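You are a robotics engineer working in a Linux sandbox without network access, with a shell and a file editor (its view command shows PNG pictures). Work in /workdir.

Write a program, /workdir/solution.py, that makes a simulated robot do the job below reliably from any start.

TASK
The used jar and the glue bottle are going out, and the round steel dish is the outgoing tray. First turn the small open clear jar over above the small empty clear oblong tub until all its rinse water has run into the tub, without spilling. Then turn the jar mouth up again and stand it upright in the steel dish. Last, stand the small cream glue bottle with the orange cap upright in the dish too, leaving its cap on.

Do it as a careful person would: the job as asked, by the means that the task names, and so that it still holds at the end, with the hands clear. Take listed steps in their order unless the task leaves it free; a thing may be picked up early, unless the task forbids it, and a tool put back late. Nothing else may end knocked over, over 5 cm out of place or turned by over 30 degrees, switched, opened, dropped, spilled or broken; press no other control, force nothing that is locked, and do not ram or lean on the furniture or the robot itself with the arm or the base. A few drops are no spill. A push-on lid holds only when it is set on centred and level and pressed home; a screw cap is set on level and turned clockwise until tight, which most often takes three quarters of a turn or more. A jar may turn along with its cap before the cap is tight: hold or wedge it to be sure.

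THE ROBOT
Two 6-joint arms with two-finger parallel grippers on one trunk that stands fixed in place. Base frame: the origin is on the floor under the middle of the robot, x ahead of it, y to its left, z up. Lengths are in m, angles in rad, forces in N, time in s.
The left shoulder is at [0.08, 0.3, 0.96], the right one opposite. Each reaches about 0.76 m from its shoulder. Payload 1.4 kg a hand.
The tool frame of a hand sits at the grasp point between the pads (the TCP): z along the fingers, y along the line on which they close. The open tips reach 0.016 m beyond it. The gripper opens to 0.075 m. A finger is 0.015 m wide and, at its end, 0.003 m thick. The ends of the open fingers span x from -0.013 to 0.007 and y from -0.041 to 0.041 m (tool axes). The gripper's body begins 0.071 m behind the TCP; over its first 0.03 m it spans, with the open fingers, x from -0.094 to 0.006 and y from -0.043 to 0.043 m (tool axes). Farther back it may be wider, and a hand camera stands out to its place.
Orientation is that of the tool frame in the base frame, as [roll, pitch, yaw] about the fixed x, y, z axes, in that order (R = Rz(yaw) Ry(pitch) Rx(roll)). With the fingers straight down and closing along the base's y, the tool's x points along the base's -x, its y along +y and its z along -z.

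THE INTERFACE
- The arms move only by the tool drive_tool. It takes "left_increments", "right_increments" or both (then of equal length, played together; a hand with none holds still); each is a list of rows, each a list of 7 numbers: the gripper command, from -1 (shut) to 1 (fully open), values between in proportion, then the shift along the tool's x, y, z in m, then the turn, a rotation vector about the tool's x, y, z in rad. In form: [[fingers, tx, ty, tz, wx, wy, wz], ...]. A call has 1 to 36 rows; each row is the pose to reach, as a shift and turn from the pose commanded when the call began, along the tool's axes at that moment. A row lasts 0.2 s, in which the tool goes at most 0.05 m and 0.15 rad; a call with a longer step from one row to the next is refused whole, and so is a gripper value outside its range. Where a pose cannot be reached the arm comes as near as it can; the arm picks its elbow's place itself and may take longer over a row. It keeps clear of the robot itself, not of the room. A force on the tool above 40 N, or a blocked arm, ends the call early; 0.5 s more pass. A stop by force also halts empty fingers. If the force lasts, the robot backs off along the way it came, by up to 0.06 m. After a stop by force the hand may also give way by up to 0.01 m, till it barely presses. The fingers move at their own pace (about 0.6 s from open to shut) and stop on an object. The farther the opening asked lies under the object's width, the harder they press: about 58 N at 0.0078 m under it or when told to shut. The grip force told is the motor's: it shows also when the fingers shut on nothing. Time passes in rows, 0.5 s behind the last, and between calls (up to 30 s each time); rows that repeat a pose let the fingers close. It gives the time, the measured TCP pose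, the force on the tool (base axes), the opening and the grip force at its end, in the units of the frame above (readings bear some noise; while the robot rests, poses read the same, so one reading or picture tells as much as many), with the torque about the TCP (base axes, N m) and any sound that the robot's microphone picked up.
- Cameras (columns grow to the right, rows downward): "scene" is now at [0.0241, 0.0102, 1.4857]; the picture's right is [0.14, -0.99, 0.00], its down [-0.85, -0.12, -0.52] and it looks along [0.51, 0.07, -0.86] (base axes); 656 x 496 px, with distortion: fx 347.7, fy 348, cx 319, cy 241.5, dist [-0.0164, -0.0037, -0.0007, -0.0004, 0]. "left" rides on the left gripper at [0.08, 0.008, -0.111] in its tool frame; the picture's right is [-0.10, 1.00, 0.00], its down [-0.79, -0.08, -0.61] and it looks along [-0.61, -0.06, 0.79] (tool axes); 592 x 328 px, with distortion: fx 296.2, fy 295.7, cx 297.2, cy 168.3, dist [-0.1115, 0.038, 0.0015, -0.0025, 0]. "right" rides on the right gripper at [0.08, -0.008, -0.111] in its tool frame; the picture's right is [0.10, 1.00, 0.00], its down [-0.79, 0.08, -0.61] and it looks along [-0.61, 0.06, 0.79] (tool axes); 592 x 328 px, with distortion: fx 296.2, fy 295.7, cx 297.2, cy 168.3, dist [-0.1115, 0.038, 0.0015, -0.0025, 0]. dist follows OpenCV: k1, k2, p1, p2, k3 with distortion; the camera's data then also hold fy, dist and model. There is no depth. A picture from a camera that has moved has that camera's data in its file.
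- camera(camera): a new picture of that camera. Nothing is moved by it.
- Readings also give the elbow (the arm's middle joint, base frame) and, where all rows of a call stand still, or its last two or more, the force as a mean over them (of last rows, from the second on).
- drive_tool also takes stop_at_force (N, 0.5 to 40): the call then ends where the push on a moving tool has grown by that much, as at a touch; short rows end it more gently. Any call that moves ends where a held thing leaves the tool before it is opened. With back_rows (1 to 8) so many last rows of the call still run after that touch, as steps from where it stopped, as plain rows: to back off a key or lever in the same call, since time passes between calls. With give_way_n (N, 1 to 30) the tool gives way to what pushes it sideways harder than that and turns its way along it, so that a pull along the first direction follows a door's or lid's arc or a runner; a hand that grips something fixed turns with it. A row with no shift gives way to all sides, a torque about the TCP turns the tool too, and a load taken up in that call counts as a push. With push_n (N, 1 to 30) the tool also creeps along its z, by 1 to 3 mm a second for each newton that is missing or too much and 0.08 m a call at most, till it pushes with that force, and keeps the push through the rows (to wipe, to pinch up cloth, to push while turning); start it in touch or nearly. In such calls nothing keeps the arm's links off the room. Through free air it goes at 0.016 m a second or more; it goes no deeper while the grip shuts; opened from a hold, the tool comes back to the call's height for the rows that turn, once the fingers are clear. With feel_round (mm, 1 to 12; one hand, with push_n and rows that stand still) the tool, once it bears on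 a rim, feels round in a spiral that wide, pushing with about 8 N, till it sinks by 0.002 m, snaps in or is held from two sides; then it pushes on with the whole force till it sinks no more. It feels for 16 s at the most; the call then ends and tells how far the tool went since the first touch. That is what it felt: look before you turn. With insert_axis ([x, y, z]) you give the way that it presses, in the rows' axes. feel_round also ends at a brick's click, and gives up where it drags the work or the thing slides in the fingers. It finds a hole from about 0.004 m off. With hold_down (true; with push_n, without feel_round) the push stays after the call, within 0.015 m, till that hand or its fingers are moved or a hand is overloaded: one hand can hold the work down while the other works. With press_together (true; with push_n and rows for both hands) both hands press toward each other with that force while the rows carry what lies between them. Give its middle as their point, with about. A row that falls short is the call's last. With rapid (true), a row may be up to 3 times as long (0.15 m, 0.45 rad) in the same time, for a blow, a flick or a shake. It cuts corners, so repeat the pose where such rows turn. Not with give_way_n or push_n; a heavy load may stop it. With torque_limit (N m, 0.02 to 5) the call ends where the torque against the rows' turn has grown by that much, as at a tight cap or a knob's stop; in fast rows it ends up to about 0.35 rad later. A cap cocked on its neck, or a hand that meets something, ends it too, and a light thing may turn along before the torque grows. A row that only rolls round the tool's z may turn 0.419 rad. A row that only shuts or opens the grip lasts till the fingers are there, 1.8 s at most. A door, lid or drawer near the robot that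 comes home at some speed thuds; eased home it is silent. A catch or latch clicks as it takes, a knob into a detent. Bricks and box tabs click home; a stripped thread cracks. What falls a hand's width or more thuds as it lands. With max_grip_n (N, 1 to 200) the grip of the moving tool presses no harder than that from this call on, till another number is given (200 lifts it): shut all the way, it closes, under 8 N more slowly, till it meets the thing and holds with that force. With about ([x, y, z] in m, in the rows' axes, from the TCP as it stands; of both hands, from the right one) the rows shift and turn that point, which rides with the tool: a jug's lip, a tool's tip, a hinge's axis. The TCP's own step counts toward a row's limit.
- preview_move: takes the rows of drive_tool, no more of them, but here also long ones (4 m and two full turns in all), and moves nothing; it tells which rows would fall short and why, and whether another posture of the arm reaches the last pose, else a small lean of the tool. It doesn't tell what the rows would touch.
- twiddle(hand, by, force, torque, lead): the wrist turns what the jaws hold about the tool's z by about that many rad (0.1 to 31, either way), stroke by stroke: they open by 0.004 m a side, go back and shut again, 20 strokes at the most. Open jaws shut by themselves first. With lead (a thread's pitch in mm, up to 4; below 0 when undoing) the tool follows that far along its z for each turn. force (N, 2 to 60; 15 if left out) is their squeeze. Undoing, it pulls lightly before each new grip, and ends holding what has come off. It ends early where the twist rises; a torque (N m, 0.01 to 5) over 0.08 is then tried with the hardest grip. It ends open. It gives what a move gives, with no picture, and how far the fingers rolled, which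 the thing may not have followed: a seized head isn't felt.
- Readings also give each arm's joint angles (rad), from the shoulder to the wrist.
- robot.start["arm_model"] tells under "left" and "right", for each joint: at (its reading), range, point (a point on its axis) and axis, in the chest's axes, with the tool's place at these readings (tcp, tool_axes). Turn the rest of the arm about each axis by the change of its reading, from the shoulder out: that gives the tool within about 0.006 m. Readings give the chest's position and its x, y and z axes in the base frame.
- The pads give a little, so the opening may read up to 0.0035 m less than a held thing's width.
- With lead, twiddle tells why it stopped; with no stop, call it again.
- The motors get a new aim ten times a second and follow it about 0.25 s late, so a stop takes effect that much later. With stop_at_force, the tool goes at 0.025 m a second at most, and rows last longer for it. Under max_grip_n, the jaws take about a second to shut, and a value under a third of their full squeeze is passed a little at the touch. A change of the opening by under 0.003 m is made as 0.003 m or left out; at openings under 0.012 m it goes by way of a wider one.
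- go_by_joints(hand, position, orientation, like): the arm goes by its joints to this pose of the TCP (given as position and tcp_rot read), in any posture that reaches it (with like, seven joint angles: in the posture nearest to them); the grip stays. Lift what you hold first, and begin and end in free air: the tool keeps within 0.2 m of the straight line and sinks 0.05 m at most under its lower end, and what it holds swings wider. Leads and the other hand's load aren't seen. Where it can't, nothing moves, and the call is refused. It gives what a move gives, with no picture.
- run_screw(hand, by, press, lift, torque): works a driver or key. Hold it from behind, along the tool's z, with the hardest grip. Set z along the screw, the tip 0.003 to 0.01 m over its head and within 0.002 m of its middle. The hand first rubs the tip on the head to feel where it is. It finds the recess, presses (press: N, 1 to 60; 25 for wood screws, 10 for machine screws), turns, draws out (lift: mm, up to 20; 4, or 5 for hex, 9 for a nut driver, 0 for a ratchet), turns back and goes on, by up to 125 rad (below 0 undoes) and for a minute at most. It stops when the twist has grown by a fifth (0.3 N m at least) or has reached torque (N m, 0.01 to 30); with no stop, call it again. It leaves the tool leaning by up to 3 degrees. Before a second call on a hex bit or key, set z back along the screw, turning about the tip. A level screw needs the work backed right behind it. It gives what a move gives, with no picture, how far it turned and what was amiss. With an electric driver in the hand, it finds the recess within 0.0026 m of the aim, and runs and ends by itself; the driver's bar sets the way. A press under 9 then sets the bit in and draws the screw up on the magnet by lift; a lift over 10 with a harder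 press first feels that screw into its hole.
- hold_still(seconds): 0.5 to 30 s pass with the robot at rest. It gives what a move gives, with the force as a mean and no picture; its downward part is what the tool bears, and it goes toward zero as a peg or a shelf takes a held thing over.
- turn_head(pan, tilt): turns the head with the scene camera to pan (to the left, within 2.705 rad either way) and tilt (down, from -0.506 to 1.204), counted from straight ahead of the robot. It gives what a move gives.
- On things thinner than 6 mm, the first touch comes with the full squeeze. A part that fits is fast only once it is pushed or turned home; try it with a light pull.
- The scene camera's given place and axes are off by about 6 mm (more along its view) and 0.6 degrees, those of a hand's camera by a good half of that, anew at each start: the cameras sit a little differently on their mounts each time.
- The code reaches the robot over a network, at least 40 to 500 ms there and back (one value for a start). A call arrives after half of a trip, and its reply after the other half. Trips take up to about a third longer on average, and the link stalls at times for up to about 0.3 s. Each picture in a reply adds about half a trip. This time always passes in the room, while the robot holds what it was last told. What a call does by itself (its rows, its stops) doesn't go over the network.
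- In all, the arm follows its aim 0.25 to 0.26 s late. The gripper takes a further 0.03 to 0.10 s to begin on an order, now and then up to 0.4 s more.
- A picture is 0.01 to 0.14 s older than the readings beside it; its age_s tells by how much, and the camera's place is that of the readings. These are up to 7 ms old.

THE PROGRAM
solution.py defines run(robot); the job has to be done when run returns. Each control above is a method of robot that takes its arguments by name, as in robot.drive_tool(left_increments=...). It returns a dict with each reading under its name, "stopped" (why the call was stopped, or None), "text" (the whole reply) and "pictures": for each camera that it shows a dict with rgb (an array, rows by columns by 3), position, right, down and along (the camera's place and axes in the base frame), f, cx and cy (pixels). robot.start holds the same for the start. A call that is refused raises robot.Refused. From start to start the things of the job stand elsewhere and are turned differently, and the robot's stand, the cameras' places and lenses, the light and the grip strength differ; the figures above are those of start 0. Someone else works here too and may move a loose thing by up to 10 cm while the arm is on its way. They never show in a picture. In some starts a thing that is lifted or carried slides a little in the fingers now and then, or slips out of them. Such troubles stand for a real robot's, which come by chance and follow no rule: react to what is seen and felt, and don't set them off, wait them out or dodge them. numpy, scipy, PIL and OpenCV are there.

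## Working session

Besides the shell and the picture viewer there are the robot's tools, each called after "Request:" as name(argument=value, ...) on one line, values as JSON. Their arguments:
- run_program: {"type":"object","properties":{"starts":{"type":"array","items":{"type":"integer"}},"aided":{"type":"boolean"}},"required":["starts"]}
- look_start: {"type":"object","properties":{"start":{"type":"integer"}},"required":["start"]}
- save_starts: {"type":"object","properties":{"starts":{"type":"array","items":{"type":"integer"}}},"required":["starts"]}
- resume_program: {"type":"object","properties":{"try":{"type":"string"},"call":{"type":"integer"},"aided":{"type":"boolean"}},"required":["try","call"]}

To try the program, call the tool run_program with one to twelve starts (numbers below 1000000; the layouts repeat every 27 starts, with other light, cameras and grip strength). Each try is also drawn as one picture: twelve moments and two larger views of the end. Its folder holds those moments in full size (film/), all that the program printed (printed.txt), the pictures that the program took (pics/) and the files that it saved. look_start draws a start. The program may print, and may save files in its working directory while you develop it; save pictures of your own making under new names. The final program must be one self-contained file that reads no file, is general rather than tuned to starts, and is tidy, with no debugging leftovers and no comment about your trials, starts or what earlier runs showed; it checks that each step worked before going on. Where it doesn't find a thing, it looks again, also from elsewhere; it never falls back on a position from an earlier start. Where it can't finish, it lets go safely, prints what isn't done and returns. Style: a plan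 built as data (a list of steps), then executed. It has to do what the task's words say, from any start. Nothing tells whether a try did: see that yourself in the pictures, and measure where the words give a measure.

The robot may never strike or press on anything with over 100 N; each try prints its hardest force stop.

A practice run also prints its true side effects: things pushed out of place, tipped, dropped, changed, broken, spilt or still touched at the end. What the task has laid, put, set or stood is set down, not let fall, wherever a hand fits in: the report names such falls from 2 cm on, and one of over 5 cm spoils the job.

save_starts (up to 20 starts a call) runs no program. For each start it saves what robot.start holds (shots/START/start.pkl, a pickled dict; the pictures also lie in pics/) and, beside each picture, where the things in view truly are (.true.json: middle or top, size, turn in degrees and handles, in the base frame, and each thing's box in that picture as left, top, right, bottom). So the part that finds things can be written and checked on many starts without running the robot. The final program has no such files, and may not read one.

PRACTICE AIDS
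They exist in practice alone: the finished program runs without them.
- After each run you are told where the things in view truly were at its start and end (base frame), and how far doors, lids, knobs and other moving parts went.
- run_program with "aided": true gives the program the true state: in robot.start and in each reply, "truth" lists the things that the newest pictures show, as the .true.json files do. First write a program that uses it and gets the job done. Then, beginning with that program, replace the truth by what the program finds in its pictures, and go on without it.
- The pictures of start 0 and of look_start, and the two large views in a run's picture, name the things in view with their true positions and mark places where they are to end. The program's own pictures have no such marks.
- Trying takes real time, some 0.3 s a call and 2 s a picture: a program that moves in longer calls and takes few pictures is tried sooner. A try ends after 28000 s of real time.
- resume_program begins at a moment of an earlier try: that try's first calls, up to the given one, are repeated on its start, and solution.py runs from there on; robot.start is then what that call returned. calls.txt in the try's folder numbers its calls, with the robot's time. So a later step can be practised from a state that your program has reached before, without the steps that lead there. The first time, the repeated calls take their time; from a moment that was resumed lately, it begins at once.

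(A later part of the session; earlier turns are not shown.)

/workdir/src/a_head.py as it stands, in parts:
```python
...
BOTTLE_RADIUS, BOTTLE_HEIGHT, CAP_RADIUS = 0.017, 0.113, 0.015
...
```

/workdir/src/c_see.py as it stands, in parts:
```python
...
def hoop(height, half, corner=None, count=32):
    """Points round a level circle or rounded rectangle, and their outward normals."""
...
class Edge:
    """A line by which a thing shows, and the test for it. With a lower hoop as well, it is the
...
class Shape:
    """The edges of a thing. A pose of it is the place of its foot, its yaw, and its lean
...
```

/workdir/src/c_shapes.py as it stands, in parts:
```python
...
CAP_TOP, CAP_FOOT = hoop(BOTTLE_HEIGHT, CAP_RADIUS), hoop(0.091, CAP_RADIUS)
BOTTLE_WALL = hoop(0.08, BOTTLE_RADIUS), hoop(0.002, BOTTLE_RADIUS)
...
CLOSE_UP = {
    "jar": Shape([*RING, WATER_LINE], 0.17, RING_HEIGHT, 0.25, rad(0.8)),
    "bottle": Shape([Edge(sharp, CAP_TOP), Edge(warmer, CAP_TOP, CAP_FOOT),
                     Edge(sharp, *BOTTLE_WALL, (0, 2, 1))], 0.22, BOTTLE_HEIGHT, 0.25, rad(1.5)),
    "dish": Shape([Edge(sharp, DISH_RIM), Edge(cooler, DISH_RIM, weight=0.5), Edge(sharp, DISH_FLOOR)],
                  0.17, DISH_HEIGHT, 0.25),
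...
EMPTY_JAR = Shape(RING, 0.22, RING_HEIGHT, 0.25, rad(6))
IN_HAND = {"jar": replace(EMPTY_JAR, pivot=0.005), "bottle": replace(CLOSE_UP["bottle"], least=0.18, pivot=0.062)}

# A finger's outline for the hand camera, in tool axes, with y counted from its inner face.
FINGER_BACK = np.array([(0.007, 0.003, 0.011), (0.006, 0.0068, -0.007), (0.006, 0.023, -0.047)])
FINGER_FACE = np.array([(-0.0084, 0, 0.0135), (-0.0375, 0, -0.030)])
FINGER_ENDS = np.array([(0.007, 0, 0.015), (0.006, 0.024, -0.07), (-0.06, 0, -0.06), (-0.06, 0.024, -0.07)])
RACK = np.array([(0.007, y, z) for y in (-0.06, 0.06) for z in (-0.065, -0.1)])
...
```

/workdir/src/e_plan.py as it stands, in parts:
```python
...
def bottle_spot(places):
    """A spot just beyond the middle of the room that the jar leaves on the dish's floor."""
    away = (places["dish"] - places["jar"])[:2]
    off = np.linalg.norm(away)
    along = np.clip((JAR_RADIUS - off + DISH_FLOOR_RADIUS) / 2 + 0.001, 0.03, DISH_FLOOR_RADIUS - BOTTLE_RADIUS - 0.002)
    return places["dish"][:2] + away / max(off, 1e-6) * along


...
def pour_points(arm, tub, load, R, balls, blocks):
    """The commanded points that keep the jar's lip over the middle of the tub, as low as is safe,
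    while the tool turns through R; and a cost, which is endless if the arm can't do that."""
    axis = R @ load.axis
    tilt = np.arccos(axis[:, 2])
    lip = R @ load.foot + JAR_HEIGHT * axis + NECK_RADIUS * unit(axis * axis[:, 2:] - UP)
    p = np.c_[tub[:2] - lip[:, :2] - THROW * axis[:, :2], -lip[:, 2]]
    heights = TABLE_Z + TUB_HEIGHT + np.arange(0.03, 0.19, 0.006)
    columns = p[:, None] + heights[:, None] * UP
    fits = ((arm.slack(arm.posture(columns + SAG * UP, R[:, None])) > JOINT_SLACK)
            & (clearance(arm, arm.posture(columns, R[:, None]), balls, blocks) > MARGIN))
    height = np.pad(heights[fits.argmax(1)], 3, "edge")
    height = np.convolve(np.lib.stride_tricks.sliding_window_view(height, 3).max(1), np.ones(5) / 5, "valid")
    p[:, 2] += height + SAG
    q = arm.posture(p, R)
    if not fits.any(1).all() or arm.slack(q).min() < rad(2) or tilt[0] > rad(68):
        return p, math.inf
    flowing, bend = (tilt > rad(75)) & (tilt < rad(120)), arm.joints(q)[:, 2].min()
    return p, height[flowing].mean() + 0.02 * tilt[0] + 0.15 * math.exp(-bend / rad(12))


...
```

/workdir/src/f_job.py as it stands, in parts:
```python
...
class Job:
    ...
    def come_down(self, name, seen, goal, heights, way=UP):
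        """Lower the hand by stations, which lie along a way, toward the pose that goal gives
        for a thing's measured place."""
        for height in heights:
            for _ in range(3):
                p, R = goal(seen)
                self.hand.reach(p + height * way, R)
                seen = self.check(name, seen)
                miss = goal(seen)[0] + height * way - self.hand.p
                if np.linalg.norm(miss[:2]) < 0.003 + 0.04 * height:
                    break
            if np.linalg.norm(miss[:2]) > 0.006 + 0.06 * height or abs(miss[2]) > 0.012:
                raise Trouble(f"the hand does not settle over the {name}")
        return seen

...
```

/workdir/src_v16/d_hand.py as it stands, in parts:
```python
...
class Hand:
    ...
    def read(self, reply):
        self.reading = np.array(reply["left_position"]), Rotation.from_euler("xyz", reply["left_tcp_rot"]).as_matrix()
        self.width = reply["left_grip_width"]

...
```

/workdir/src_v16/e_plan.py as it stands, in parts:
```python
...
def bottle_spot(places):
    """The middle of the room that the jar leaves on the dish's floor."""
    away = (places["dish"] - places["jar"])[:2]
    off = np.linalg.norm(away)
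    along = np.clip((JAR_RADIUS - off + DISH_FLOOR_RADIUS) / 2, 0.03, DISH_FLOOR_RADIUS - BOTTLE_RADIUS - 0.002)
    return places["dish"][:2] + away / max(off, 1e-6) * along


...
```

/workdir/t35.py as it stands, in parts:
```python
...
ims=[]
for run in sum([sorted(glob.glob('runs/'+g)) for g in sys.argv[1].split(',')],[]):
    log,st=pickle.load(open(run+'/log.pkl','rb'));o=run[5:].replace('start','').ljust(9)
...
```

```bash
cd /workdir; cp -r src src_v17; python3 - <<'E'
def sub(f,a,b):
    s=open('src/'+f).read();assert s.count(a)==1,(f,a);open('src/'+f,'w').write(s.replace(a,b))
sub('c_shapes.py','''IN_HAND = {"jar": replace(EMPTY_JAR, pivot=0.005), "bottle": replace(CLOSE_UP["bottle"], least=0.18, pivot=0.062)}
''','''IN_HAND = {
    "jar": replace(EMPTY_JAR, pivot=0.005),
    "bottle": Shape([Edge(sharp, CAP_TOP), Edge(warmer, CAP_TOP, hoop(0.088, CAP_RADIUS), (0.3, 0.3, 2)),
                     Edge(sharp, *BOTTLE_WALL, (0, 2, 1))], 0.2, 0.062, 0.25),
}
''')
sub('f_job.py','''                if np.linalg.norm(miss[:2]) < 0.003 + 0.04 * height:
                    break
            if np.linalg.norm(miss[:2]) > 0.006 + 0.06 * height or abs(miss[2]) > 0.012:
''','''                error = max(np.linalg.norm(miss[:2]) / (0.003 + 0.04 * height), abs(miss[2]) / (0.007 + 0.12 * height))
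                if error < 1:
                    break
            if error > 2:
''')
sub('e_plan.py','''    """A spot just beyond the middle of the room that the jar leaves on the dish's floor."""''','''    """The middle of the room that the jar leaves on the dish's floor."""''')
sub('e_plan.py','''DISH_FLOOR_RADIUS) / 2 + 0.001, 0.03''','''DISH_FLOOR_RADIUS) / 2, 0.03''')
sub('e_plan.py','''that keep the jar's lip over the middle of the tub, as low as is safe,''','''that aim the stream at the middle of the tub, from as low as is safe,''')
E
sed -i "s/^for run in sum/for run in sum/" t2.py; cat t2.py | head -40; ./build.sh a_head b_arm c_see c_shapes d_hand c_eyes e_plan f_job z_rec; export OMP_NUM_THREADS=1 OPENBLAS_NUM_THREADS=1; python3 t2.py | cut -c1-200
```

```text
from dv import *
from lay import layout
st=pickle.load(open('shots/4/start.pkl','rb'));arm=Arm(st)
D=np.degrees
def az(R): return D(math.atan2(-R[0,1],R[1,1]))
def one(s):
    P=layout(s);o=f'{s:2d} r {np.linalg.norm((P["tub"][:3]-arm.base)[:2]):.2f}';K=KINDS['jar'];pj=K.pitches[0];bl=obstacles(P,['jar'])
    for d4,slide,rot in ((0,0,0),(-4,0,0),(5,0,0),(0,.02,0),(0,0,6),(0,0,-6)):
      arm.offsets[3]=rad(d4)
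      m,R=best_stance(arm,P['jar'][:3]+UP*K.grip_height,pj,.075,bl)
      if R is None: o+=' | nograsp';continue
      L=Load('jar',R.T@(-UP*(K.grip_height+slide)),turn(1,rad(rot))@R.T@UP);B=np.vstack([hand_balls(.063),L.balls()])
      try:
        p,Rs=pour_path(arm,P['tub'],L,B,bl);t=np.arccos((Rs@L.axis)[:,2]);lipz=(p+Rs@(L.foot+.088*L.axis))[:,2]-NECK_RADIUS*np.sin(t)-.801-SAG
        q=arm.posture(p,Rs)
        o+=f' | {D(t[0]):.0f}-{D(t[-1]):.0f} h {np.interp(90,D(t),lipz)*1000:3.0f} {lipz[-1]*1000:3.0f} b{D(q[:,1]-q[:,2]).min():.0f}'
      except Trouble as e: o+=f' | FAIL'.ljust(23)
    return o
from multiprocessing import Pool
for o in Pool(2).map(one,range(27)): print(o)
1353 ../solution.py
 0 r 0.69 | 65-142 h  60 113 b35 | 65-142 h  60 113 b35 | 65-142 h  60 113 b35 | 65-142 h  59 125 b45 | 66-142 h  64 120 b30 | 65-142 h  58  96 b39
 1 r 0.63 | 57-142 h  56 113 b46 | 57-142 h  56 113 b46 | 57-142 h  56 139 b46 | 49-142 h  56 126 b43 | 57-142 h  63 144 b47 | 58-142 h  51 101 b47
 2 r 0.65 | 57-142 h  55 113 b37 | 57-142 h  55 113 b37 | 57-142 h  55 113 b37 | 57-142 h  52 130 b46 | 66-142 h  64 131 b44 | 58-142 h  49 101 b35
 3 r 0.65 | 65-142 h  60 113 b62 | 65-142 h  60 113 b62 | 65-142 h  60 122 b62 | 57-142 h  52 125 b47 | 66-142 h  64 125 b59 | 65-142 h  58 101 b64
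 4 r 0.63 | 57-142 h  56 113 b49 | 57-142 h  56 113 b49 | 57-142 h  56 138 b49 | 49-142 h  56 126 b42 | 57-142 h  63 139 b47 | 58-142 h  51 101 b51
 5 r 0.60 | 49-142 h  54 127 b54 | 49-142 h  54 127 b54 | 49-142 h  54 169 b54 | 42-142 h  55 156 b46 | 48-142 h  64 181 b52 | 50-142 h  47 101 b56
 6 r 0.67 | 65-142 h  85 113 b47 | 65-142 h  85 113 b47 | 65-142 h  85 113 b47 | 65-142 h  89 126 b55 | 66-142 h 112 120 b44 | 65-142 h  57 102 b51
 7 r 0.57 | 42-142 h  51 150 b54 | 42-142 h  51 150 b54 | 42-138 h  51 145 b54 | 42-142 h  47 174 b58 | 40-138 h  63 168 b53 | 44-142 h  45 101 b56
 8 r 0.63 | 49-142 h  52 113 b39 | 49-142 h  52 113 b39 | 49-142 h  52 138 b39 | 49-142 h  48 125 b47 | 57-142 h  62 151 b50 | 50-142 h  44 101 b41
 9 r 0.59 | 65-142 h  75 134 b71 | 65-142 h  75 134 b71 | 65-142 h  75 176 b71 | 49-142 h  56 162 b59 | 66-138 h  64 151 b80 | 65-142 h  77 102 b73
10 r 0.57 | 42-142 h  51 156 b56 | 42-142 h  51 156 b56 | 42-138 h  51 150 b56 | 42-142 h  46 180 b60 | 40-138 h  63 168 b55 | 44-142 h  45 101 b58
11 r 0.63 | 57-142 h  56 113 b48 | 57-142 h  56 113 b48 | 57-142 h  56 139 b48 | 49-142 h  56 125 b45 | 57-142 h  63 145 b46 | 58-142 h  51 101 b50
12 r 0.58 | 42-142 h  49 138 b48 | 42-142 h  49 138 b48 | 42-142 h  49 174 b48 | 42-142 h  47 167 b53 | 48-138 h  60 156 b60 | 44-142 h  44 101 b50
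13 r 0.69 | 65-142 h  60 113 b35 | 65-142 h  60 113 b35 | 65-142 h  60 113 b35 | 65-142 h  59 126 b45 | 66-142 h  64 120 b30 | 65-142 h  58 102 b39
14 r 0.64 | 57-142 h  55 113 b47 | 57-142 h  55 113 b47 | 57-142 h  55 133 b47 | 49-142 h  48 126 b42 | 57-142 h  62 139 b45 | 58-142 h  49 101 b49
15 r 0.62 | 49-142 h  52 113 b44 | 49-142 h  52 113 b44 | 49-142 h  52 150 b44 | 49-142 h  46 136 b51 | 48-142 h  60 156 b42 | 50-142 h  44 101 b46
16 r 0.57 | 57-142 h  56 151 b75 | 57-142 h  56 151 b75 | 57-142 h  56 182 b75 | 57-142 h  55 176 b81 | 66-138 h  78 170 b79 | 50-142 h  44 101 b68
17 r 0.65 | 57-142 h  56 113 b36 | 57-142 h  56 113 b36 | 57-142 h  56 113 b36 | 57-142 h  57 126 b45 | 66-142 h  64 120 b44 | 58-142 h  51 101 b35
18 r 0.63 | 57-142 h  55 113 b45 | 57-142 h  55 113 b45 | 57-142 h  55 133 b45 | 49-142 h  47 131 b43 | 57-142 h  62 140 b46 | 58-142 h  49 101 b47
19 r 0.59 | 49-142 h  55 127 b56 | 49-142 h  55 127 b56 | 49-142 h  55 169 b56 | 42-142 h  56 156 b46 | 48-138 h  65 144 b54 | 50-142 h  49 101 b58
20 r 0.63 | 49-142 h  52 118 b39 | 49-142 h  52 118 b39 | 49-142 h  52 144 b39 | 49-142 h  48 130 b46 | 57-142 h  62 152 b50 | 58-142 h  49  96 b54
21 r 0.61 | 65-142 h  60 118 b75 | 65-142 h  60 118 b75 | 65-142 h  60 158 b75 | 49-142 h  52 140 b47 | 66-142 h  62 169 b73 | 58-142 h  51 101 b71
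22 r 0.68 | 65-142 h  60 113 b42 | 65-142 h  60 113 b42 | 65-142 h  60 113 b42 | 65-142 h  58 126 b50 | 66-142 h  64 120 b38 | 65-142 h  58 101 b45
23 r 0.62 | 49-142 h  52 113 b45 | 49-142 h  52 113 b45 | 49-142 h  52 150 b45 | 49-142 h  46 136 b52 | 48-142 h  62 161 b43 | 50-142 h  44 101 b46
24 r 0.61 | 49-142 h  52 118 b49 | 49-142 h  52 118 b49 | 49-142 h  52 156 b49 | 49-142 h  47 144 b55 | 48-142 h  62 168 b47 | 50-142 h  44 101 b51
25 r 0.63 | 57-142 h  54 113 b50 | 57-142 h  54 113 b50 | 57-142 h  54 139 b50 | 49-142 h  47 126 b46 | 57-142 h  62 144 b49 | 65-142 h  58 101 b70
26 r 0.59 | 65-142 h  60 140 b84 | 65-142 h  60 140 b84 | 65-142 h  60 176 b84 | 49-142 h  49 163 b60 | 66-138 h  62 152 b81 | 58-142 h  49 101 b80
```

Request:
run_program(starts=[123,124,125,126,127,128,129,130,131,132,133,134], aided=true)

```text
start 123: the program ran to its end; ended at 157 s after 91 calls; force stops 0; side effects: none; picture: runs/025_start123/film.png
truly, at the start (base frame, m): silica gel jar middle [0.536, 0.174, 0.784], turned 164.0 degrees; dry box middle [0.597, -0.01, 0.77], turned -86.0 degrees; nut dish top [0.442, 0.008, 0.754], turned 9.0 degrees; small glue bottle middle [0.326, 0.248, 0.795], turned 105.0 degrees; glue bottle cap middle [0.326, 0.248, 0.842], turned 105.0 degrees; grey note card middle [0.433, -0.235, 0.84], its own corners [[0.368, -0.211, 0.746], [0.492, -0.199, 0.745], [0.499, -0.253, 0.937], [0.375, -0.265, 0.938]], 30% lying open; duct tape roll middle [0.45, -0.278, 0.824], turned 0.0 degrees; parts leaflet middle [0.493, -0.203, 0.849], its own corners [[0.361, -0.185, 0.744], [0.561, -0.293, 0.744], [0.565, -0.294, 0.954], [0.361, -0.175, 0.954]], 5% lying open; bubble mailer middle [0.493, -0.158, 0.894],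 its own corners [[0.394, -0.165, 0.744], [0.592, -0.165, 0.744], [0.592, -0.165, 1.044], [0.394, -0.165, 1.044]], 3% lying open; clear tool box middle [0.498, -0.232, 0.805], turned -90.0 degrees; near blue lid flap middle [0.502, -0.363, 0.841], turned to 222.0 degrees (shut 0.0, open 222.0); rear blue lid flap middle [0.494, -0.125, 0.83], turned to 258.0 degrees (shut 0.0, open 258.0); white gauge strip middle [0.468, -0.397, 0.741], its own corners [[0.432, -0.425, 0.74], [0.513, -0.389, 0.74], [0.504, -0.369, 0.74], [0.423, -0.405, 0.74]], 100% lying open; steel parts dish middle [0.442, 0.008, 0.761], turned 9.0 degrees; fuse case middle [0.605, -0.244, 0.774], turned -90.0 degrees; nozzle pack middle [0.678, 0.178, 0.749], turned -8.0 degrees
truly, at the end (base frame, m): silica gel jar middle [0.437, -0.014, 0.798], turned 149.0 degrees; dry box middle [0.597, -0.01, 0.77], turned -86.0 degrees; nut dish top [0.442, 0.008, 0.754], turned 9.0 degrees; small glue bottle middle [0.448, 0.044, 0.809], turned -59.0 degrees; grey note card middle [0.433, -0.235, 0.84], its own corners [[0.368, -0.211, 0.746], [0.492, -0.199, 0.745], [0.499, -0.253, 0.937], [0.375, -0.265, 0.938]], 30% lying open; duct tape roll middle [0.45, -0.278, 0.824], turned 0.0 degrees; parts leaflet middle [0.493, -0.203, 0.849], its own corners [[0.361, -0.185, 0.744], [0.561, -0.293, 0.744], [0.565, -0.294, 0.954], [0.361, -0.175, 0.954]], 6% lying open; bubble mailer middle [0.493, -0.158, 0.894], its own corners [[0.394, -0.165, 0.744], [0.592, -0.165, 0.744], [0.592, -0.165, 1.044], [0.394, -0.165, 1.044]], 3% lying open; clear tool box middle [0.498, -0.232, 0.805], turned -90.0 degrees; near blue lid flap middle [0.502, -0.363, 0.841], turned to 222.0 degrees (shut 0.0, open 222.0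); rear blue lid flap middle [0.494, -0.125, 0.83], turned to 258.0 degrees (shut 0.0, open 258.0); white gauge strip middle [0.468, -0.397, 0.741], its own corners [[0.432, -0.425, 0.74], [0.513, -0.389, 0.74], [0.504, -0.369, 0.74], [0.423, -0.405, 0.74]], 100% lying open; glue bottle cap middle [0.448, 0.044, 0.856], turned -59.0 degrees; steel parts dish middle [0.442, 0.008, 0.761], turned 9.0 degrees; nozzle pack middle [0.678, 0.178, 0.749], turned -8.0 degrees; big laptop s key middle [0.504, -0.55, 0.76], slid to -0.0 (shut 0.0, open 0.002)
truly, parts that move: near blue lid flap turns from 0 (shut) to 222 (open) degrees: 222 at the start, 222 to 222 on the way, 222 at the end; rear blue lid flap turns from 0 (shut) to 258 (open) degrees: 258 at the start, 258 to 258 on the way, 258 at the end; small printer start button slides from 0 (shut) to 2 (open) mm: -0 at the start, -0 to -0 on the way, -0 at the end; small printer arm slides from 6 (shut) to -130 (open) mm: -0 at the start, -0 to -0 on the way, -0 at the end; small printer head slides from -90 (shut) to 20 (open) mm: 0 at the start, 0 to 0 on the way, 0 at the end; big laptop s key slides from 0 (shut) to 2 (open) mm: -0 at the start, -0 to -0 on the way, -0 at the end

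start 124: the program ran to its end; ended at 157 s after 98 calls; force stops 0; side effects: none; picture: runs/025_start124/film.png
truly, at the start (base frame, m): silica gel jar middle [0.428, 0.191, 0.784], turned 0.0 degrees; dry box middle [0.527, -0.028, 0.77], turned 92.0 degrees; nut dish top [0.364, -0.025, 0.754], turned 174.0 degrees; small glue bottle middle [0.5, 0.111, 0.795], turned -139.0 degrees; grey note card middle [0.433, -0.234, 0.84], its own corners [[0.368, -0.21, 0.746], [0.492, -0.198, 0.745], [0.499, -0.253, 0.936], [0.375, -0.265, 0.938]], 31% lying open; duct tape roll middle [0.45, -0.278, 0.824], turned 0.0 degrees; parts leaflet middle [0.493, -0.203, 0.849], its own corners [[0.361, -0.185, 0.744], [0.561, -0.293, 0.744], [0.564, -0.294, 0.954], [0.361, -0.175, 0.954]], 5% lying open; bubble mailer middle [0.493, -0.158, 0.894], its own corners [[0.394, -0.165, 0.744], [0.592, -0.165, 0.744], [0.592, -0.165, 1.044], [0.394, -0.165, 1.044]], 3% lying open; glue bottle cap middle [0.5, 0.111, 0.842], turned -139.0 degrees; clear tool box middle [0.498, -0.232, 0.805], turned -90.0 degrees; near blue lid flap middle [0.502, -0.363, 0.841], turned to 222.0 degrees (shut 0.0, open 222.0); rear blue lid flap middle [0.494, -0.125, 0.83], turned to 258.0 degrees (shut 0.0, open 258.0); white gauge strip middle [0.468, -0.397, 0.741], its own corners [[0.432, -0.425, 0.74], [0.513, -0.389, 0.74], [0.504, -0.369, 0.74], [0.423, -0.405, 0.74]], 100% lying open; steel parts dish middle [0.364, -0.025, 0.761], turned 174.0 degrees; fuse case middle [0.605, -0.244, 0.774], turned -90.0 degrees; nozzle pack middle [0.678, 0.178, 0.749], turned -8.0 degrees
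truly, at the end (base frame, m): silica gel jar middle [0.351, -0.042, 0.798], turned -24.0 degrees; dry box middle [0.527, -0.028, 0.77], turned 92.0 degrees; nut dish top [0.364, -0.025, 0.754], turned 174.0 degrees; small glue bottle middle [0.389, 0.002, 0.809], turned -174.0 degrees; grey note card middle [0.433, -0.234, 0.84], its own corners [[0.368, -0.21, 0.746], [0.492, -0.198, 0.745], [0.499, -0.253, 0.936], [0.375, -0.265, 0.938]], 31% lying open; duct tape roll middle [0.45, -0.278, 0.824], turned 0.0 degrees; parts leaflet middle [0.493, -0.203, 0.849], its own corners [[0.361, -0.185, 0.744], [0.561, -0.293, 0.744], [0.564, -0.294, 0.954], [0.361, -0.175, 0.954]], 5% lying open; bubble mailer middle [0.493, -0.158, 0.894], its own corners [[0.394, -0.165, 0.744], [0.592, -0.165, 0.744], [0.592, -0.165, 1.044], [0.394, -0.165, 1.044]], 3% lying open; clear tool box middle [0.498, -0.232, 0.805], turned -90.0 degrees; near blue lid flap middle [0.502, -0.363, 0.841], turned to 222.0 degrees (shut 0.0, open 222.0); rear blue lid flap middle [0.494, -0.125, 0.83], turned to 258.0 degrees (shut 0.0, open 258.0); white gauge strip middle [0.468, -0.397, 0.741], its own corners [[0.432, -0.425, 0.74], [0.513, -0.389, 0.74], [0.504, -0.369, 0.74], [0.423, -0.405, 0.74]], 100% lying open; glue bottle cap middle [0.389, 0.002, 0.856], turned -174.0 degrees; steel parts dish middle [0.364, -0.025, 0.761], turned 174.0 degrees; nozzle pack middle [0.678, 0.178, 0.749], turned -8.0 degrees; big laptop escape key middle [0.554, -0.499, 0.76], slid to -0.0 (shut 0.0, open 0.002)
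truly, parts that move: near blue lid flap turns from 0 (shut) to 222 (open) degrees: 222 at the start, 222 to 222 on the way, 222 at the end; rear blue lid flap turns from 0 (shut) to 258 (open) degrees: 258 at the start, 258 to 258 on the way, 258 at the end; small printer start button slides from 0 (shut) to 2 (open) mm: -0 at the start, -0 to -0 on the way, -0 at the end; small printer head slides from -90 (shut) to 20 (open) mm: 0 at the start, 0 to 0 on the way, 0 at the end; big laptop escape key slides from 0 (shut) to 2 (open) mm: -0 at the start, -0 to -0 on the way, -0 at the end; big laptop s key slides from 0 (shut) to 2 (open) mm: -0 at the start, -0 to -0 on the way, -0 at the end

start 125: the program ran to its end; ended at 215 s after 123 calls; force stops 0; side effects: none; picture: runs/025_start125/film.png
truly, at the start (base frame, m): silica gel jar middle [0.578, 0.135, 0.784], turned -78.0 degrees; dry box middle [0.615, -0.046, 0.77], turned -11.0 degrees; nut dish top [0.391, -0.057, 0.754], turned -10.0 degrees; small glue bottle middle [0.36, 0.124, 0.795], turned -163.0 degrees; grey note card middle [0.433, -0.286, 0.841], its own corners [[0.367, -0.264, 0.746], [0.492, -0.253, 0.744], [0.498, -0.303, 0.938], [0.374, -0.314, 0.939]], 29% lying open; duct tape roll middle [0.45, -0.328, 0.824], turned 0.0 degrees; glue bottle cap middle [0.36, 0.124, 0.842], turned -163.0 degrees; parts leaflet middle [0.493, -0.253, 0.849], its own corners [[0.361, -0.235, 0.744], [0.561, -0.343, 0.744], [0.564, -0.344, 0.954], [0.361, -0.225, 0.954]], 5% lying open; bubble mailer middle [0.493, -0.208, 0.894], its own corners [[0.394, -0.215, 0.744], [0.592, -0.215, 0.744], [0.592, -0.215, 1.044], [0.394, -0.215, 1.044]], 3% lying open; clear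 tool box middle [0.498, -0.282, 0.805], turned -90.0 degrees; near blue lid flap middle [0.502, -0.413, 0.841], turned to 222.0 degrees (shut 0.0, open 222.0); rear blue lid flap middle [0.494, -0.175, 0.83], turned to 258.0 degrees (shut 0.0, open 258.0); white gauge strip middle [0.468, -0.447, 0.741], its own corners [[0.432, -0.475, 0.74], [0.513, -0.439, 0.74], [0.504, -0.419, 0.74], [0.423, -0.455, 0.74]], 100% lying open; steel parts dish middle [0.391, -0.057, 0.761], turned -10.0 degrees; nozzle pack middle [0.678, 0.128, 0.749], turned -8.0 degrees; big laptop s key middle [0.504, -0.6, 0.76], slid to -0.0 (shut 0.0, open 0.002)
truly, at the end (base frame, m): silica gel jar middle [0.38, -0.08, 0.798], turned -109.0 degrees; dry box middle [0.615, -0.046, 0.77], turned -11.0 degrees; nut dish top [0.391, -0.057, 0.754], turned -10.0 degrees; small glue bottle middle [0.407, -0.027, 0.809], turned 22.0 degrees; grey note card middle [0.433, -0.286, 0.841], its own corners [[0.367, -0.264, 0.746], [0.492, -0.253, 0.744], [0.498, -0.303, 0.938], [0.374, -0.314, 0.939]], 29% lying open; duct tape roll middle [0.45, -0.328, 0.824], turned 0.0 degrees; parts leaflet middle [0.493, -0.253, 0.849], its own corners [[0.361, -0.235, 0.744], [0.561, -0.343, 0.744], [0.564, -0.344, 0.954], [0.361, -0.225, 0.954]], 5% lying open; bubble mailer middle [0.493, -0.208, 0.894], its own corners [[0.394, -0.215, 0.744], [0.592, -0.215, 0.744], [0.592, -0.215, 1.044], [0.394, -0.215, 1.044]], 3% lying open; clear tool box middle [0.498, -0.282, 0.805], turned -90.0 degrees; near blue lid flap middle [0.502, -0.413, 0.841], turned to 222.0 degrees (shut 0.0, open 222.0); rear blue lid flap middle [0.494, -0.175, 0.83], turned to 258.0 degrees (shut 0.0, open 258.0); white gauge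 strip middle [0.468, -0.447, 0.741], its own corners [[0.432, -0.475, 0.74], [0.513, -0.439, 0.74], [0.504, -0.419, 0.74], [0.423, -0.455, 0.74]], 100% lying open; steel parts dish middle [0.391, -0.057, 0.761], turned -10.0 degrees; glue bottle cap middle [0.407, -0.027, 0.856], turned 22.0 degrees; big laptop s key middle [0.504, -0.6, 0.76], slid to -0.0 (shut 0.0, open 0.002); nozzle pack middle [0.678, 0.128, 0.749], turned -8.0 degrees
truly, parts that move: near blue lid flap turns from 0 (shut) to 222 (open) degrees: 222 at the start, 222 to 222 on the way, 222 at the end; rear blue lid flap turns from 0 (shut) to 258 (open) degrees: 258 at the start, 258 to 258 on the way, 258 at the end; big laptop s key slides from 0 (shut) to 2 (open) mm: -0 at the start, -0 to -0 on the way, -0 at the end; small printer start button slides from 0 (shut) to 2 (open) mm: -0 at the start, -0 to -0 on the way, -0 at the end; small printer arm slides from 6 (shut) to -130 (open) mm: -0 at the start, -0 to -0 on the way, -0 at the end; small printer head slides from -90 (shut) to 20 (open) mm: 0 at the start, 0 to 0 on the way, 0 at the end; big laptop space key slides from 0 (shut) to 2 (open) mm: -0 at the start, -0 to -0 on the way, -0 at the end

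start 126: the program ran to its end; ended at 146 s after 94 calls; force stops 0; side effects: none; picture: runs/025_start126/film.png
truly, at the start (base frame, m): silica gel jar middle [0.576, 0.152, 0.784], turned -125.0 degrees; dry box middle [0.606, -0.023, 0.77], turned -79.0 degrees; nut dish top [0.389, -0.051, 0.754], turned 20.0 degrees; small glue bottle middle [0.379, 0.091, 0.795], turned 96.0 degrees; grey note card middle [0.433, -0.285, 0.841], its own corners [[0.367, -0.263, 0.746], [0.491, -0.25, 0.744], [0.499, -0.303, 0.937], [0.374, -0.315, 0.938]], 30% lying open; duct tape roll middle [0.45, -0.328, 0.824], turned 0.0 degrees; parts leaflet middle [0.493, -0.253, 0.849], its own corners [[0.361, -0.235, 0.744], [0.561, -0.343, 0.744], [0.564, -0.344, 0.954], [0.361, -0.225, 0.954]], 5% lying open; bubble mailer middle [0.493, -0.208, 0.894], its own corners [[0.394, -0.215, 0.744], [0.592, -0.215, 0.744], [0.592, -0.215, 1.044], [0.394, -0.215, 1.044]], 3% lying open; glue bottle cap middle [0.379, 0.091, 0.842], turned 96.0 degrees; clear tool box middle [0.498, -0.282, 0.805], turned -90.0 degrees; near blue lid flap middle [0.502, -0.413, 0.841], turned to 222.0 degrees (shut 0.0, open 222.0); rear blue lid flap middle [0.494, -0.175, 0.83], turned to 258.0 degrees (shut 0.0, open 258.0); white gauge strip middle [0.468, -0.447, 0.741], its own corners [[0.432, -0.475, 0.74], [0.513, -0.439, 0.74], [0.504, -0.419, 0.74], [0.423, -0.455, 0.74]], 100% lying open; steel parts dish middle [0.389, -0.051, 0.761], turned 20.0 degrees; nozzle pack middle [0.678, 0.128, 0.749], turned -8.0 degrees; big laptop escape key middle [0.554, -0.549, 0.76], slid to -0.0 (shut 0.0, open 0.002)
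truly, at the end (base frame, m): silica gel jar middle [0.374, -0.066, 0.798], turned 178.0 degrees; dry box middle [0.606, -0.023, 0.77], turned -79.0 degrees; nut dish top [0.389, -0.051, 0.754], turned 20.0 degrees; small glue bottle middle [0.419, -0.017, 0.809], turned 81.0 degrees; grey note card middle [0.433, -0.285, 0.841], its own corners [[0.367, -0.263, 0.746], [0.491, -0.25, 0.744], [0.499, -0.303, 0.937], [0.374, -0.315, 0.939]], 30% lying open; duct tape roll middle [0.45, -0.328, 0.824], turned 0.0 degrees; parts leaflet middle [0.493, -0.253, 0.849], its own corners [[0.361, -0.235, 0.744], [0.561, -0.343, 0.744], [0.564, -0.344, 0.954], [0.361, -0.225, 0.954]], 5% lying open; bubble mailer middle [0.493, -0.208, 0.894], its own corners [[0.394, -0.215, 0.744], [0.592, -0.215, 0.744], [0.592, -0.215, 1.044], [0.394, -0.215, 1.044]], 3% lying open; clear tool box middle [0.498, -0.282, 0.805], turned -90.0 degrees; near blue lid flap middle [0.502, -0.413, 0.841], turned to 222.0 degrees (shut 0.0, open 222.0); rear blue lid flap middle [0.494, -0.175, 0.83], turned to 258.0 degrees (shut 0.0, open 258.0); white gauge strip middle [0.468, -0.447, 0.741], its own corners [[0.432, -0.475, 0.74], [0.513, -0.439, 0.74], [0.504, -0.419, 0.74], [0.423, -0.455, 0.74]], 100% lying open; steel parts dish middle [0.389, -0.051, 0.761], turned 20.0 degrees; glue bottle cap middle [0.419, -0.017, 0.856], turned 81.0 degrees; big laptop escape key middle [0.554, -0.549, 0.76], slid to -0.0 (shut 0.0, open 0.002); big laptop s key middle [0.504, -0.6, 0.76], slid to -0.0 (shut 0.0, open 0.002)
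truly, parts that move: near blue lid flap turns from 0 (shut) to 222 (open) degrees: 222 at the start, 222 to 222 on the way, 222 at the end; rear blue lid flap turns from 0 (shut) to 258 (open) degrees: 258 at the start, 258 to 258 on the way, 258 at the end; big laptop escape key slides from 0 (shut) to 2 (open) mm: -0 at the start, -0 to -0 on the way, -0 at the end; small printer start button slides from 0 (shut) to 2 (open) mm: -0 at the start, -0 to -0 on the way, -0 at the end; small printer arm slides from 6 (shut) to -130 (open) mm: -0 at the start, -0 to -0 on the way, -0 at the end; small printer head slides from -90 (shut) to 20 (open) mm: 0 at the start, 0 to 0 on the way, 0 at the end; big laptop s key slides from 0 (shut) to 2 (open) mm: -0 at the start, -0 to -0 on the way, -0 at the end

start 127: the program ran to its end; ended at 288 s after 151 calls; force stops 0; side effects: none; picture: runs/025_start127/film.png
truly, at the start (base frame, m): silica gel jar middle [0.405, 0.213, 0.784], turned 173.0 degrees; dry box middle [0.567, -0.011, 0.77], turned -168.0 degrees; nut dish top [0.335, 0.011, 0.754], turned -71.0 degrees; small glue bottle middle [0.323, 0.178, 0.795], turned -124.0 degrees; near blue lid flap middle [0.452, -0.363, 0.841], turned to 222.0 degrees (shut 0.0, open 222.0); duct tape roll middle [0.4, -0.278, 0.824], turned 0.0 degrees; white gauge strip middle [0.418, -0.397, 0.741], its own corners [[0.382, -0.425, 0.74], [0.463, -0.389, 0.74], [0.454, -0.369, 0.74], [0.373, -0.405, 0.74]], 100% lying open; glue bottle cap middle [0.323, 0.178, 0.842], turned -124.0 degrees; grey note card middle [0.383, -0.238, 0.842], its own corners [[0.318, -0.217, 0.745], [0.442, -0.207, 0.744], [0.447, -0.253, 0.939], [0.323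, -0.263, 0.94]], 27% lying open; big laptop s key middle [0.454, -0.55, 0.76], slid to -0.0 (shut 0.0, open 0.002); clear tool box middle [0.448, -0.232, 0.805], turned -90.0 degrees; big laptop power button middle [0.524, -0.513, 0.76], slid to -0.0 (shut 0.0, open 0.001); parts leaflet middle [0.443, -0.203, 0.849], its own corners [[0.311, -0.185, 0.744], [0.511, -0.293, 0.744], [0.514, -0.294, 0.954], [0.311, -0.175, 0.954]], 5% lying open; big laptop space key middle [0.419, -0.618, 0.76], slid to -0.0 (shut 0.0, open 0.002); bubble mailer middle [0.443, -0.158, 0.894], its own corners [[0.344, -0.165, 0.744], [0.542, -0.165, 0.744], [0.542, -0.165, 1.044], [0.344, -0.165, 1.044]], 3% lying open; big laptop middle [0.43, -0.663, 0.751], turned -89.0 degrees
truly, at the end (base frame, m): silica gel jar middle [0.318, -0.012, 0.798], turned -39.0 degrees; dry box middle [0.567, -0.011, 0.77], turned -168.0 degrees; nut dish top [0.335, 0.011, 0.754], turned -71.0 degrees; small glue bottle middle [0.348, 0.045, 0.809], turned -128.0 degrees; near blue lid flap middle [0.452, -0.363, 0.841], turned to 222.0 degrees (shut 0.0, open 222.0); duct tape roll middle [0.4, -0.278, 0.824], turned 0.0 degrees; white gauge strip middle [0.418, -0.397, 0.741], its own corners [[0.382, -0.425, 0.74], [0.463, -0.389, 0.74], [0.454, -0.369, 0.74], [0.373, -0.405, 0.74]], 100% lying open; grey note card middle [0.383, -0.238, 0.842], its own corners [[0.318, -0.217, 0.745], [0.442, -0.207, 0.744], [0.447, -0.253, 0.939], [0.323, -0.263, 0.94]], 27% lying open; big laptop s key middle [0.454, -0.55, 0.76], slid to -0.0 (shut 0.0, open 0.002); clear tool box middle [0.448, -0.232, 0.805], turned -90.0 degrees; big laptop power button middle [0.524, -0.513, 0.76], slid to -0.0 (shut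 0.0, open 0.001); parts leaflet middle [0.443, -0.203, 0.849], its own corners [[0.311, -0.185, 0.744], [0.511, -0.293, 0.744], [0.514, -0.294, 0.954], [0.311, -0.175, 0.954]], 5% lying open; big laptop space key middle [0.419, -0.618, 0.76], slid to -0.0 (shut 0.0, open 0.002); bubble mailer middle [0.443, -0.158, 0.894], its own corners [[0.344, -0.165, 0.744], [0.542, -0.165, 0.744], [0.542, -0.165, 1.044], [0.344, -0.165, 1.044]], 3% lying open; glue bottle cap middle [0.348, 0.045, 0.856], turned -128.0 degrees; big laptop middle [0.43, -0.663, 0.751], turned -89.0 degrees
truly, parts that move: near blue lid flap turns from 0 (shut) to 222 (open) degrees: 222 at the start, 222 to 222 on the way, 222 at the end; big laptop s key slides from 0 (shut) to 2 (open) mm: -0 at the start, -0 to -0 on the way, -0 at the end; big laptop power button slides from 0 (shut) to 1 (open) mm: -0 at the start, -0 to -0 on the way, -0 at the end; big laptop space key slides from 0 (shut) to 2 (open) mm: -0 at the start, -0 to -0 on the way, -0 at the end; rear blue lid flap turns from 0 (shut) to 258 (open) degrees: 258 at the start, 258 to 258 on the way, 258 at the end; small printer start button slides from 0 (shut) to 2 (open) mm: -0 at the start, -0 to -0 on the way, -0 at the end; small printer arm slides from 6 (shut) to -130 (open) mm: -0 at the start, -0 to -0 on the way, -0 at the end

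start 128: the program ran to its end; ended at 150 s after 97 calls; force stops 0; side effects: none; picture: runs/025_start128/film.png
truly, at the start (base frame, m): silica gel jar middle [0.5, 0.2, 0.784], turned 95.0 degrees; dry box middle [0.596, -0.025, 0.77], turned -118.0 degrees; nut dish top [0.383, -0.066, 0.754], turned -64.0 degrees; small glue bottle middle [0.432, 0.097, 0.795], turned 60.0 degrees; grey note card middle [0.433, -0.285, 0.841], its own corners [[0.367, -0.262, 0.746], [0.491, -0.25, 0.744], [0.498, -0.303, 0.937], [0.374, -0.315, 0.938]], 30% lying open; duct tape roll middle [0.45, -0.328, 0.824], turned 0.0 degrees; parts leaflet middle [0.493, -0.253, 0.849], its own corners [[0.361, -0.235, 0.744], [0.561, -0.343, 0.744], [0.565, -0.344, 0.954], [0.361, -0.225, 0.954]], 6% lying open; bubble mailer middle [0.493, -0.208, 0.894], its own corners [[0.394, -0.215, 0.744], [0.592, -0.215, 0.744], [0.592, -0.215, 1.044], [0.394, -0.215, 1.044]], 3% lying open; glue bottle cap middle [0.432, 0.097, 0.842], turned 60.0 degrees; clear tool box middle [0.498, -0.282, 0.805], turned -90.0 degrees; rear blue lid flap middle [0.494, -0.175, 0.83], turned to 258.0 degrees (shut 0.0, open 258.0); near blue lid flap middle [0.502, -0.413, 0.841], turned to 222.0 degrees (shut 0.0, open 222.0); white gauge strip middle [0.468, -0.447, 0.741], its own corners [[0.432, -0.475, 0.74], [0.513, -0.439, 0.74], [0.504, -0.419, 0.74], [0.423, -0.455, 0.74]], 100% lying open; steel parts dish middle [0.383, -0.066, 0.761], turned -64.0 degrees; nozzle pack middle [0.678, 0.128, 0.749], turned -8.0 degrees; big laptop escape key middle [0.554, -0.549, 0.76], slid to -0.0 (shut 0.0, open 0.002)
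truly, at the end (base frame, m): silica gel jar middle [0.372, -0.083, 0.798], turned 56.0 degrees; dry box middle [0.596, -0.025, 0.77], turned -118.0 degrees; nut dish top [0.383, -0.066, 0.754], turned -64.0 degrees; small glue bottle middle [0.407, -0.036, 0.809], turned 40.0 degrees; grey note card middle [0.433, -0.285, 0.841], its own corners [[0.367, -0.262, 0.746], [0.491, -0.25, 0.744], [0.498, -0.303, 0.937], [0.374, -0.315, 0.938]], 30% lying open; duct tape roll middle [0.45, -0.328, 0.824], turned 0.0 degrees; parts leaflet middle [0.493, -0.253, 0.849], its own corners [[0.361, -0.235, 0.744], [0.561, -0.343, 0.744], [0.565, -0.344, 0.954], [0.361, -0.225, 0.954]], 6% lying open; bubble mailer middle [0.493, -0.208, 0.894], its own corners [[0.394, -0.215, 0.744], [0.592, -0.215, 0.744], [0.592, -0.215, 1.044], [0.394, -0.215, 1.044]], 3% lying open; clear tool box middle [0.498, -0.282, 0.805], turned -90.0 degrees; rear blue lid flap middle [0.494, -0.175, 0.83], turned to 258.0 degrees (shut 0.0, open 258.0); near blue lid flap middle [0.502, -0.413, 0.841], turned to 222.0 degrees (shut 0.0, open 222.0); white gauge strip middle [0.468, -0.447, 0.741], its own corners [[0.432, -0.475, 0.74], [0.513, -0.439, 0.74], [0.504, -0.419, 0.74], [0.423, -0.455, 0.74]], 100% lying open; steel parts dish middle [0.383, -0.066, 0.761], turned -64.0 degrees; glue bottle cap middle [0.407, -0.036, 0.856], turned 40.0 degrees; big laptop escape key middle [0.554, -0.549, 0.76], slid to -0.0 (shut 0.0, open 0.002); big laptop s key middle [0.504, -0.6, 0.76], slid to -0.0 (shut 0.0, open 0.002)
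truly, parts that move: rear blue lid flap turns from 0 (shut) to 258 (open) degrees: 258 at the start, 258 to 258 on the way, 258 at the end; near blue lid flap turns from 0 (shut) to 222 (open) degrees: 222 at the start, 222 to 222 on the way, 222 at the end; big laptop escape key slides from 0 (shut) to 2 (open) mm: -0 at the start, -0 to -0 on the way, -0 at the end; small printer arm slides from 6 (shut) to -130 (open) mm: -0 at the start, -0 to -0 on the way, -0 at the end; small printer head slides from -90 (shut) to 20 (open) mm: 0 at the start, 0 to 0 on the way, 0 at the end; big laptop s key slides from 0 (shut) to 2 (open) mm: -0 at the start, -0 to -0 on the way, -0 at the end

start 129: the program ran to its end; ended at 154 s after 101 calls; force stops 0; side effects: none; picture: runs/025_start129/film.png
truly, at the start (base frame, m): silica gel jar middle [0.521, 0.191, 0.784], turned -36.0 degrees; dry box middle [0.582, -0.018, 0.77], turned -64.0 degrees; nut dish top [0.354, -0.045, 0.754], turned 137.0 degrees; small glue bottle middle [0.365, 0.09, 0.795], turned -175.0 degrees; grey note card middle [0.382, -0.284, 0.84], its own corners [[0.316, -0.26, 0.746], [0.44, -0.248, 0.745], [0.447, -0.303, 0.936], [0.323, -0.315, 0.938]], 31% lying open; duct tape roll middle [0.4, -0.328, 0.824], turned 0.0 degrees; parts leaflet middle [0.443, -0.253, 0.849], its own corners [[0.311, -0.235, 0.744], [0.511, -0.343, 0.744], [0.515, -0.344, 0.954], [0.311, -0.225, 0.954]], 5% lying open; bubble mailer middle [0.443, -0.208, 0.894], its own corners [[0.344, -0.215, 0.744], [0.542, -0.215, 0.744], [0.542, -0.215, 1.044], [0.344, -0.215, 1.044]], 3% lying open; clear tool box middle [0.448, -0.282, 0.805], turned -90.0 degrees; near blue lid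 flap middle [0.452, -0.413, 0.841], turned to 222.0 degrees (shut 0.0, open 222.0); rear blue lid flap middle [0.444, -0.175, 0.83], turned to 258.0 degrees (shut 0.0, open 258.0); glue bottle cap middle [0.365, 0.09, 0.842], turned -175.0 degrees; white gauge strip middle [0.418, -0.447, 0.741], its own corners [[0.382, -0.475, 0.74], [0.463, -0.439, 0.74], [0.454, -0.419, 0.74], [0.373, -0.455, 0.74]], 100% lying open; steel parts dish middle [0.354, -0.045, 0.761], turned 137.0 degrees; nozzle pack middle [0.628, 0.128, 0.749], turned -8.0 degrees; big laptop escape key middle [0.504, -0.549, 0.76], slid to -0.0 (shut 0.0, open 0.002)
truly, at the end (base frame, m): silica gel jar middle [0.337, -0.055, 0.798], turned -98.0 degrees; dry box middle [0.582, -0.018, 0.77], turned -64.0 degrees; nut dish top [0.354, -0.045, 0.754], turned 137.0 degrees; small glue bottle middle [0.389, -0.022, 0.809], turned 155.0 degrees; grey note card middle [0.382, -0.284, 0.84], its own corners [[0.316, -0.26, 0.746], [0.44, -0.248, 0.745], [0.447, -0.303, 0.936], [0.323, -0.315, 0.938]], 31% lying open; duct tape roll middle [0.4, -0.328, 0.824], turned 0.0 degrees; parts leaflet middle [0.443, -0.253, 0.849], its own corners [[0.311, -0.235, 0.744], [0.511, -0.343, 0.744], [0.515, -0.344, 0.954], [0.311, -0.225, 0.954]], 5% lying open; bubble mailer middle [0.443, -0.208, 0.894], its own corners [[0.344, -0.215, 0.744], [0.542, -0.215, 0.744], [0.542, -0.215, 1.044], [0.344, -0.215, 1.044]], 3% lying open; clear tool box middle [0.448, -0.282, 0.805], turned -90.0 degrees; near blue lid flap middle [0.452, -0.413, 0.841], turned to 222.0 degrees (shut 0.0, open 222.0); rear blue lid flap middle [0.444, -0.175, 0.83], turned to 258.0 degrees (shut 0.0, open 258.0); white gauge strip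 middle [0.418, -0.447, 0.741], its own corners [[0.382, -0.475, 0.74], [0.463, -0.439, 0.74], [0.454, -0.419, 0.74], [0.373, -0.455, 0.74]], 100% lying open; glue bottle cap middle [0.389, -0.022, 0.856], turned 155.0 degrees; steel parts dish middle [0.354, -0.045, 0.761], turned 137.0 degrees; big laptop escape key middle [0.504, -0.549, 0.76], slid to -0.0 (shut 0.0, open 0.002); nozzle pack middle [0.628, 0.128, 0.749], turned -8.0 degrees
truly, parts that move: near blue lid flap turns from 0 (shut) to 222 (open) degrees: 222 at the start, 222 to 222 on the way, 222 at the end; rear blue lid flap turns from 0 (shut) to 258 (open) degrees: 258 at the start, 258 to 258 on the way, 258 at the end; big laptop escape key slides from 0 (shut) to 2 (open) mm: -0 at the start, -0 to -0 on the way, -0 at the end; small printer start button slides from 0 (shut) to 2 (open) mm: -0 at the start, -0 to -0 on the way, -0 at the end; small printer arm slides from 6 (shut) to -130 (open) mm: -0 at the start, -0 to -0 on the way, -0 at the end; small printer head slides from -90 (shut) to 20 (open) mm: 0 at the start, 0 to 0 on the way, 0 at the end; big laptop s key slides from 0 (shut) to 2 (open) mm: -0 at the start, -0 to -0 on the way, -0 at the end

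start 130: the program ran to its end; ended at 150 s after 98 calls; force stops 0; side effects: none; picture: runs/025_start130/film.png
truly, at the start (base frame, m): silica gel jar middle [0.563, 0.12, 0.784], turned -15.0 degrees; dry box middle [0.646, -0.053, 0.77], turned -92.0 degrees; nut dish top [0.465, -0.063, 0.754], turned 40.0 degrees; small glue bottle middle [0.449, 0.187, 0.795], turned 21.0 degrees; glue bottle cap middle [0.449, 0.187, 0.842], turned 21.0 degrees; grey note card middle [0.483, -0.288, 0.842], its own corners [[0.418, -0.267, 0.745], [0.542, -0.257, 0.744], [0.547, -0.303, 0.939], [0.423, -0.313, 0.94]], 27% lying open; duct tape roll middle [0.5, -0.328, 0.824], turned 0.0 degrees; parts leaflet middle [0.543, -0.253, 0.849], its own corners [[0.411, -0.235, 0.744], [0.611, -0.343, 0.744], [0.614, -0.344, 0.954], [0.411, -0.225, 0.954]], 5% lying open; bubble mailer middle [0.543, -0.208, 0.894], its own corners [[0.444, -0.215, 0.744], [0.642, -0.215, 0.744], [0.642, -0.215, 1.044], [0.444, -0.215, 1.044]], 3% lying open; clear tool box middle [0.548, -0.282, 0.805], turned -90.0 degrees; rear blue lid flap middle [0.544, -0.175, 0.83], turned to 258.0 degrees (shut 0.0, open 258.0); near blue lid flap middle [0.552, -0.413, 0.841], turned to 222.0 degrees (shut 0.0, open 222.0); steel parts dish middle [0.465, -0.063, 0.761], turned 40.0 degrees; fuse case middle [0.655, -0.294, 0.774], turned -90.0 degrees; nozzle pack middle [0.728, 0.128, 0.749], turned -8.0 degrees; big laptop s key middle [0.554, -0.6, 0.76], slid to -0.0 (shut 0.0, open 0.002)
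truly, at the end (base frame, m): silica gel jar middle [0.565, 0.122, 0.784], turned -11.0 degrees; dry box middle [0.646, -0.053, 0.77], turned -92.0 degrees; nut dish top [0.465, -0.063, 0.754], turned 40.0 degrees; small glue bottle middle [0.449, 0.187, 0.795], turned 21.0 degrees; glue bottle cap middle [0.449, 0.187, 0.842], turned 21.0 degrees; grey note card middle [0.483, -0.288, 0.842], its own corners [[0.418, -0.267, 0.745], [0.542, -0.257, 0.744], [0.547, -0.303, 0.939], [0.423, -0.313, 0.94]], 27% lying open; duct tape roll middle [0.5, -0.328, 0.824], turned 0.0 degrees; parts leaflet middle [0.543, -0.253, 0.849], its own corners [[0.411, -0.235, 0.744], [0.611, -0.343, 0.744], [0.614, -0.344, 0.954], [0.411, -0.225, 0.954]], 5% lying open; bubble mailer middle [0.543, -0.208, 0.894], its own corners [[0.444, -0.215, 0.744], [0.642, -0.215, 0.744], [0.642, -0.215, 1.044], [0.444, -0.215, 1.044]], 3% lying open; clear tool box middle [0.548, -0.282, 0.805], turned -90.0 degrees; rear blue lid flap middle [0.544, -0.175, 0.83], turned to 258.0 degrees (shut 0.0, open 258.0); near blue lid flap middle [0.552, -0.413, 0.841], turned to 222.0 degrees (shut 0.0, open 222.0); steel parts dish middle [0.465, -0.063, 0.761], turned 40.0 degrees; big laptop s key middle [0.554, -0.6, 0.76], slid to -0.0 (shut 0.0, open 0.002); nozzle pack middle [0.728, 0.128, 0.749], turned -8.0 degrees; big laptop space key middle [0.519, -0.668, 0.76], slid to -0.0 (shut 0.0, open 0.002)
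truly, parts that move: rear blue lid flap turns from 0 (shut) to 258 (open) degrees: 258 at the start, 258 to 258 on the way, 258 at the end; near blue lid flap turns from 0 (shut) to 222 (open) degrees: 222 at the start, 222 to 222 on the way, 222 at the end; big laptop s key slides from 0 (shut) to 2 (open) mm: -0 at the start, -0 to -0 on the way, -0 at the end; small printer start button slides from 0 (shut) to 2 (open) mm: -0 at the start, -0 to -0 on the way, -0 at the end; big laptop space key slides from 0 (shut) to 2 (open) mm: -0 at the start, -0 to -0 on the way, -0 at the end

start 131: the program ran to its end; ended at 176 s after 104 calls; force stops 0; side effects: none; picture: runs/025_start131/film.png
truly, at the start (base frame, m): silica gel jar middle [0.468, 0.177, 0.784], turned -151.0 degrees; dry box middle [0.565, -0.055, 0.77], turned 92.0 degrees; nut dish top [0.367, -0.037, 0.754], turned 112.0 degrees; small glue bottle middle [0.348, 0.098, 0.795], turned 122.0 degrees; grey note card middle [0.382, -0.284, 0.84], its own corners [[0.315, -0.259, 0.746], [0.44, -0.246, 0.745], [0.448, -0.303, 0.936], [0.323, -0.315, 0.937]], 32% lying open; duct tape roll middle [0.4, -0.328, 0.824], turned 0.0 degrees; parts leaflet middle [0.443, -0.253, 0.849], its own corners [[0.311, -0.235, 0.744], [0.511, -0.343, 0.744], [0.514, -0.344, 0.954], [0.311, -0.225, 0.954]], 5% lying open; bubble mailer middle [0.443, -0.208, 0.894], its own corners [[0.344, -0.215, 0.744], [0.542, -0.215, 0.744], [0.542, -0.215, 1.044], [0.344, -0.215, 1.044]], 3% lying open; clear tool box middle [0.448, -0.282, 0.805], turned -90.0 degrees; near blue lid flap middle [0.452, -0.413, 0.841], turned to 222.0 degrees (shut 0.0, open 222.0); rear blue lid flap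 middle [0.444, -0.175, 0.83], turned to 258.0 degrees (shut 0.0, open 258.0); glue bottle cap middle [0.348, 0.098, 0.842], turned 122.0 degrees; white gauge strip middle [0.418, -0.447, 0.741], its own corners [[0.382, -0.475, 0.74], [0.463, -0.439, 0.74], [0.454, -0.419, 0.74], [0.373, -0.455, 0.74]], 100% lying open; steel parts dish middle [0.367, -0.037, 0.761], turned 112.0 degrees; nozzle pack middle [0.628, 0.128, 0.749], turned -8.0 degrees; big laptop escape key middle [0.504, -0.549, 0.76], slid to -0.0 (shut 0.0, open 0.002)
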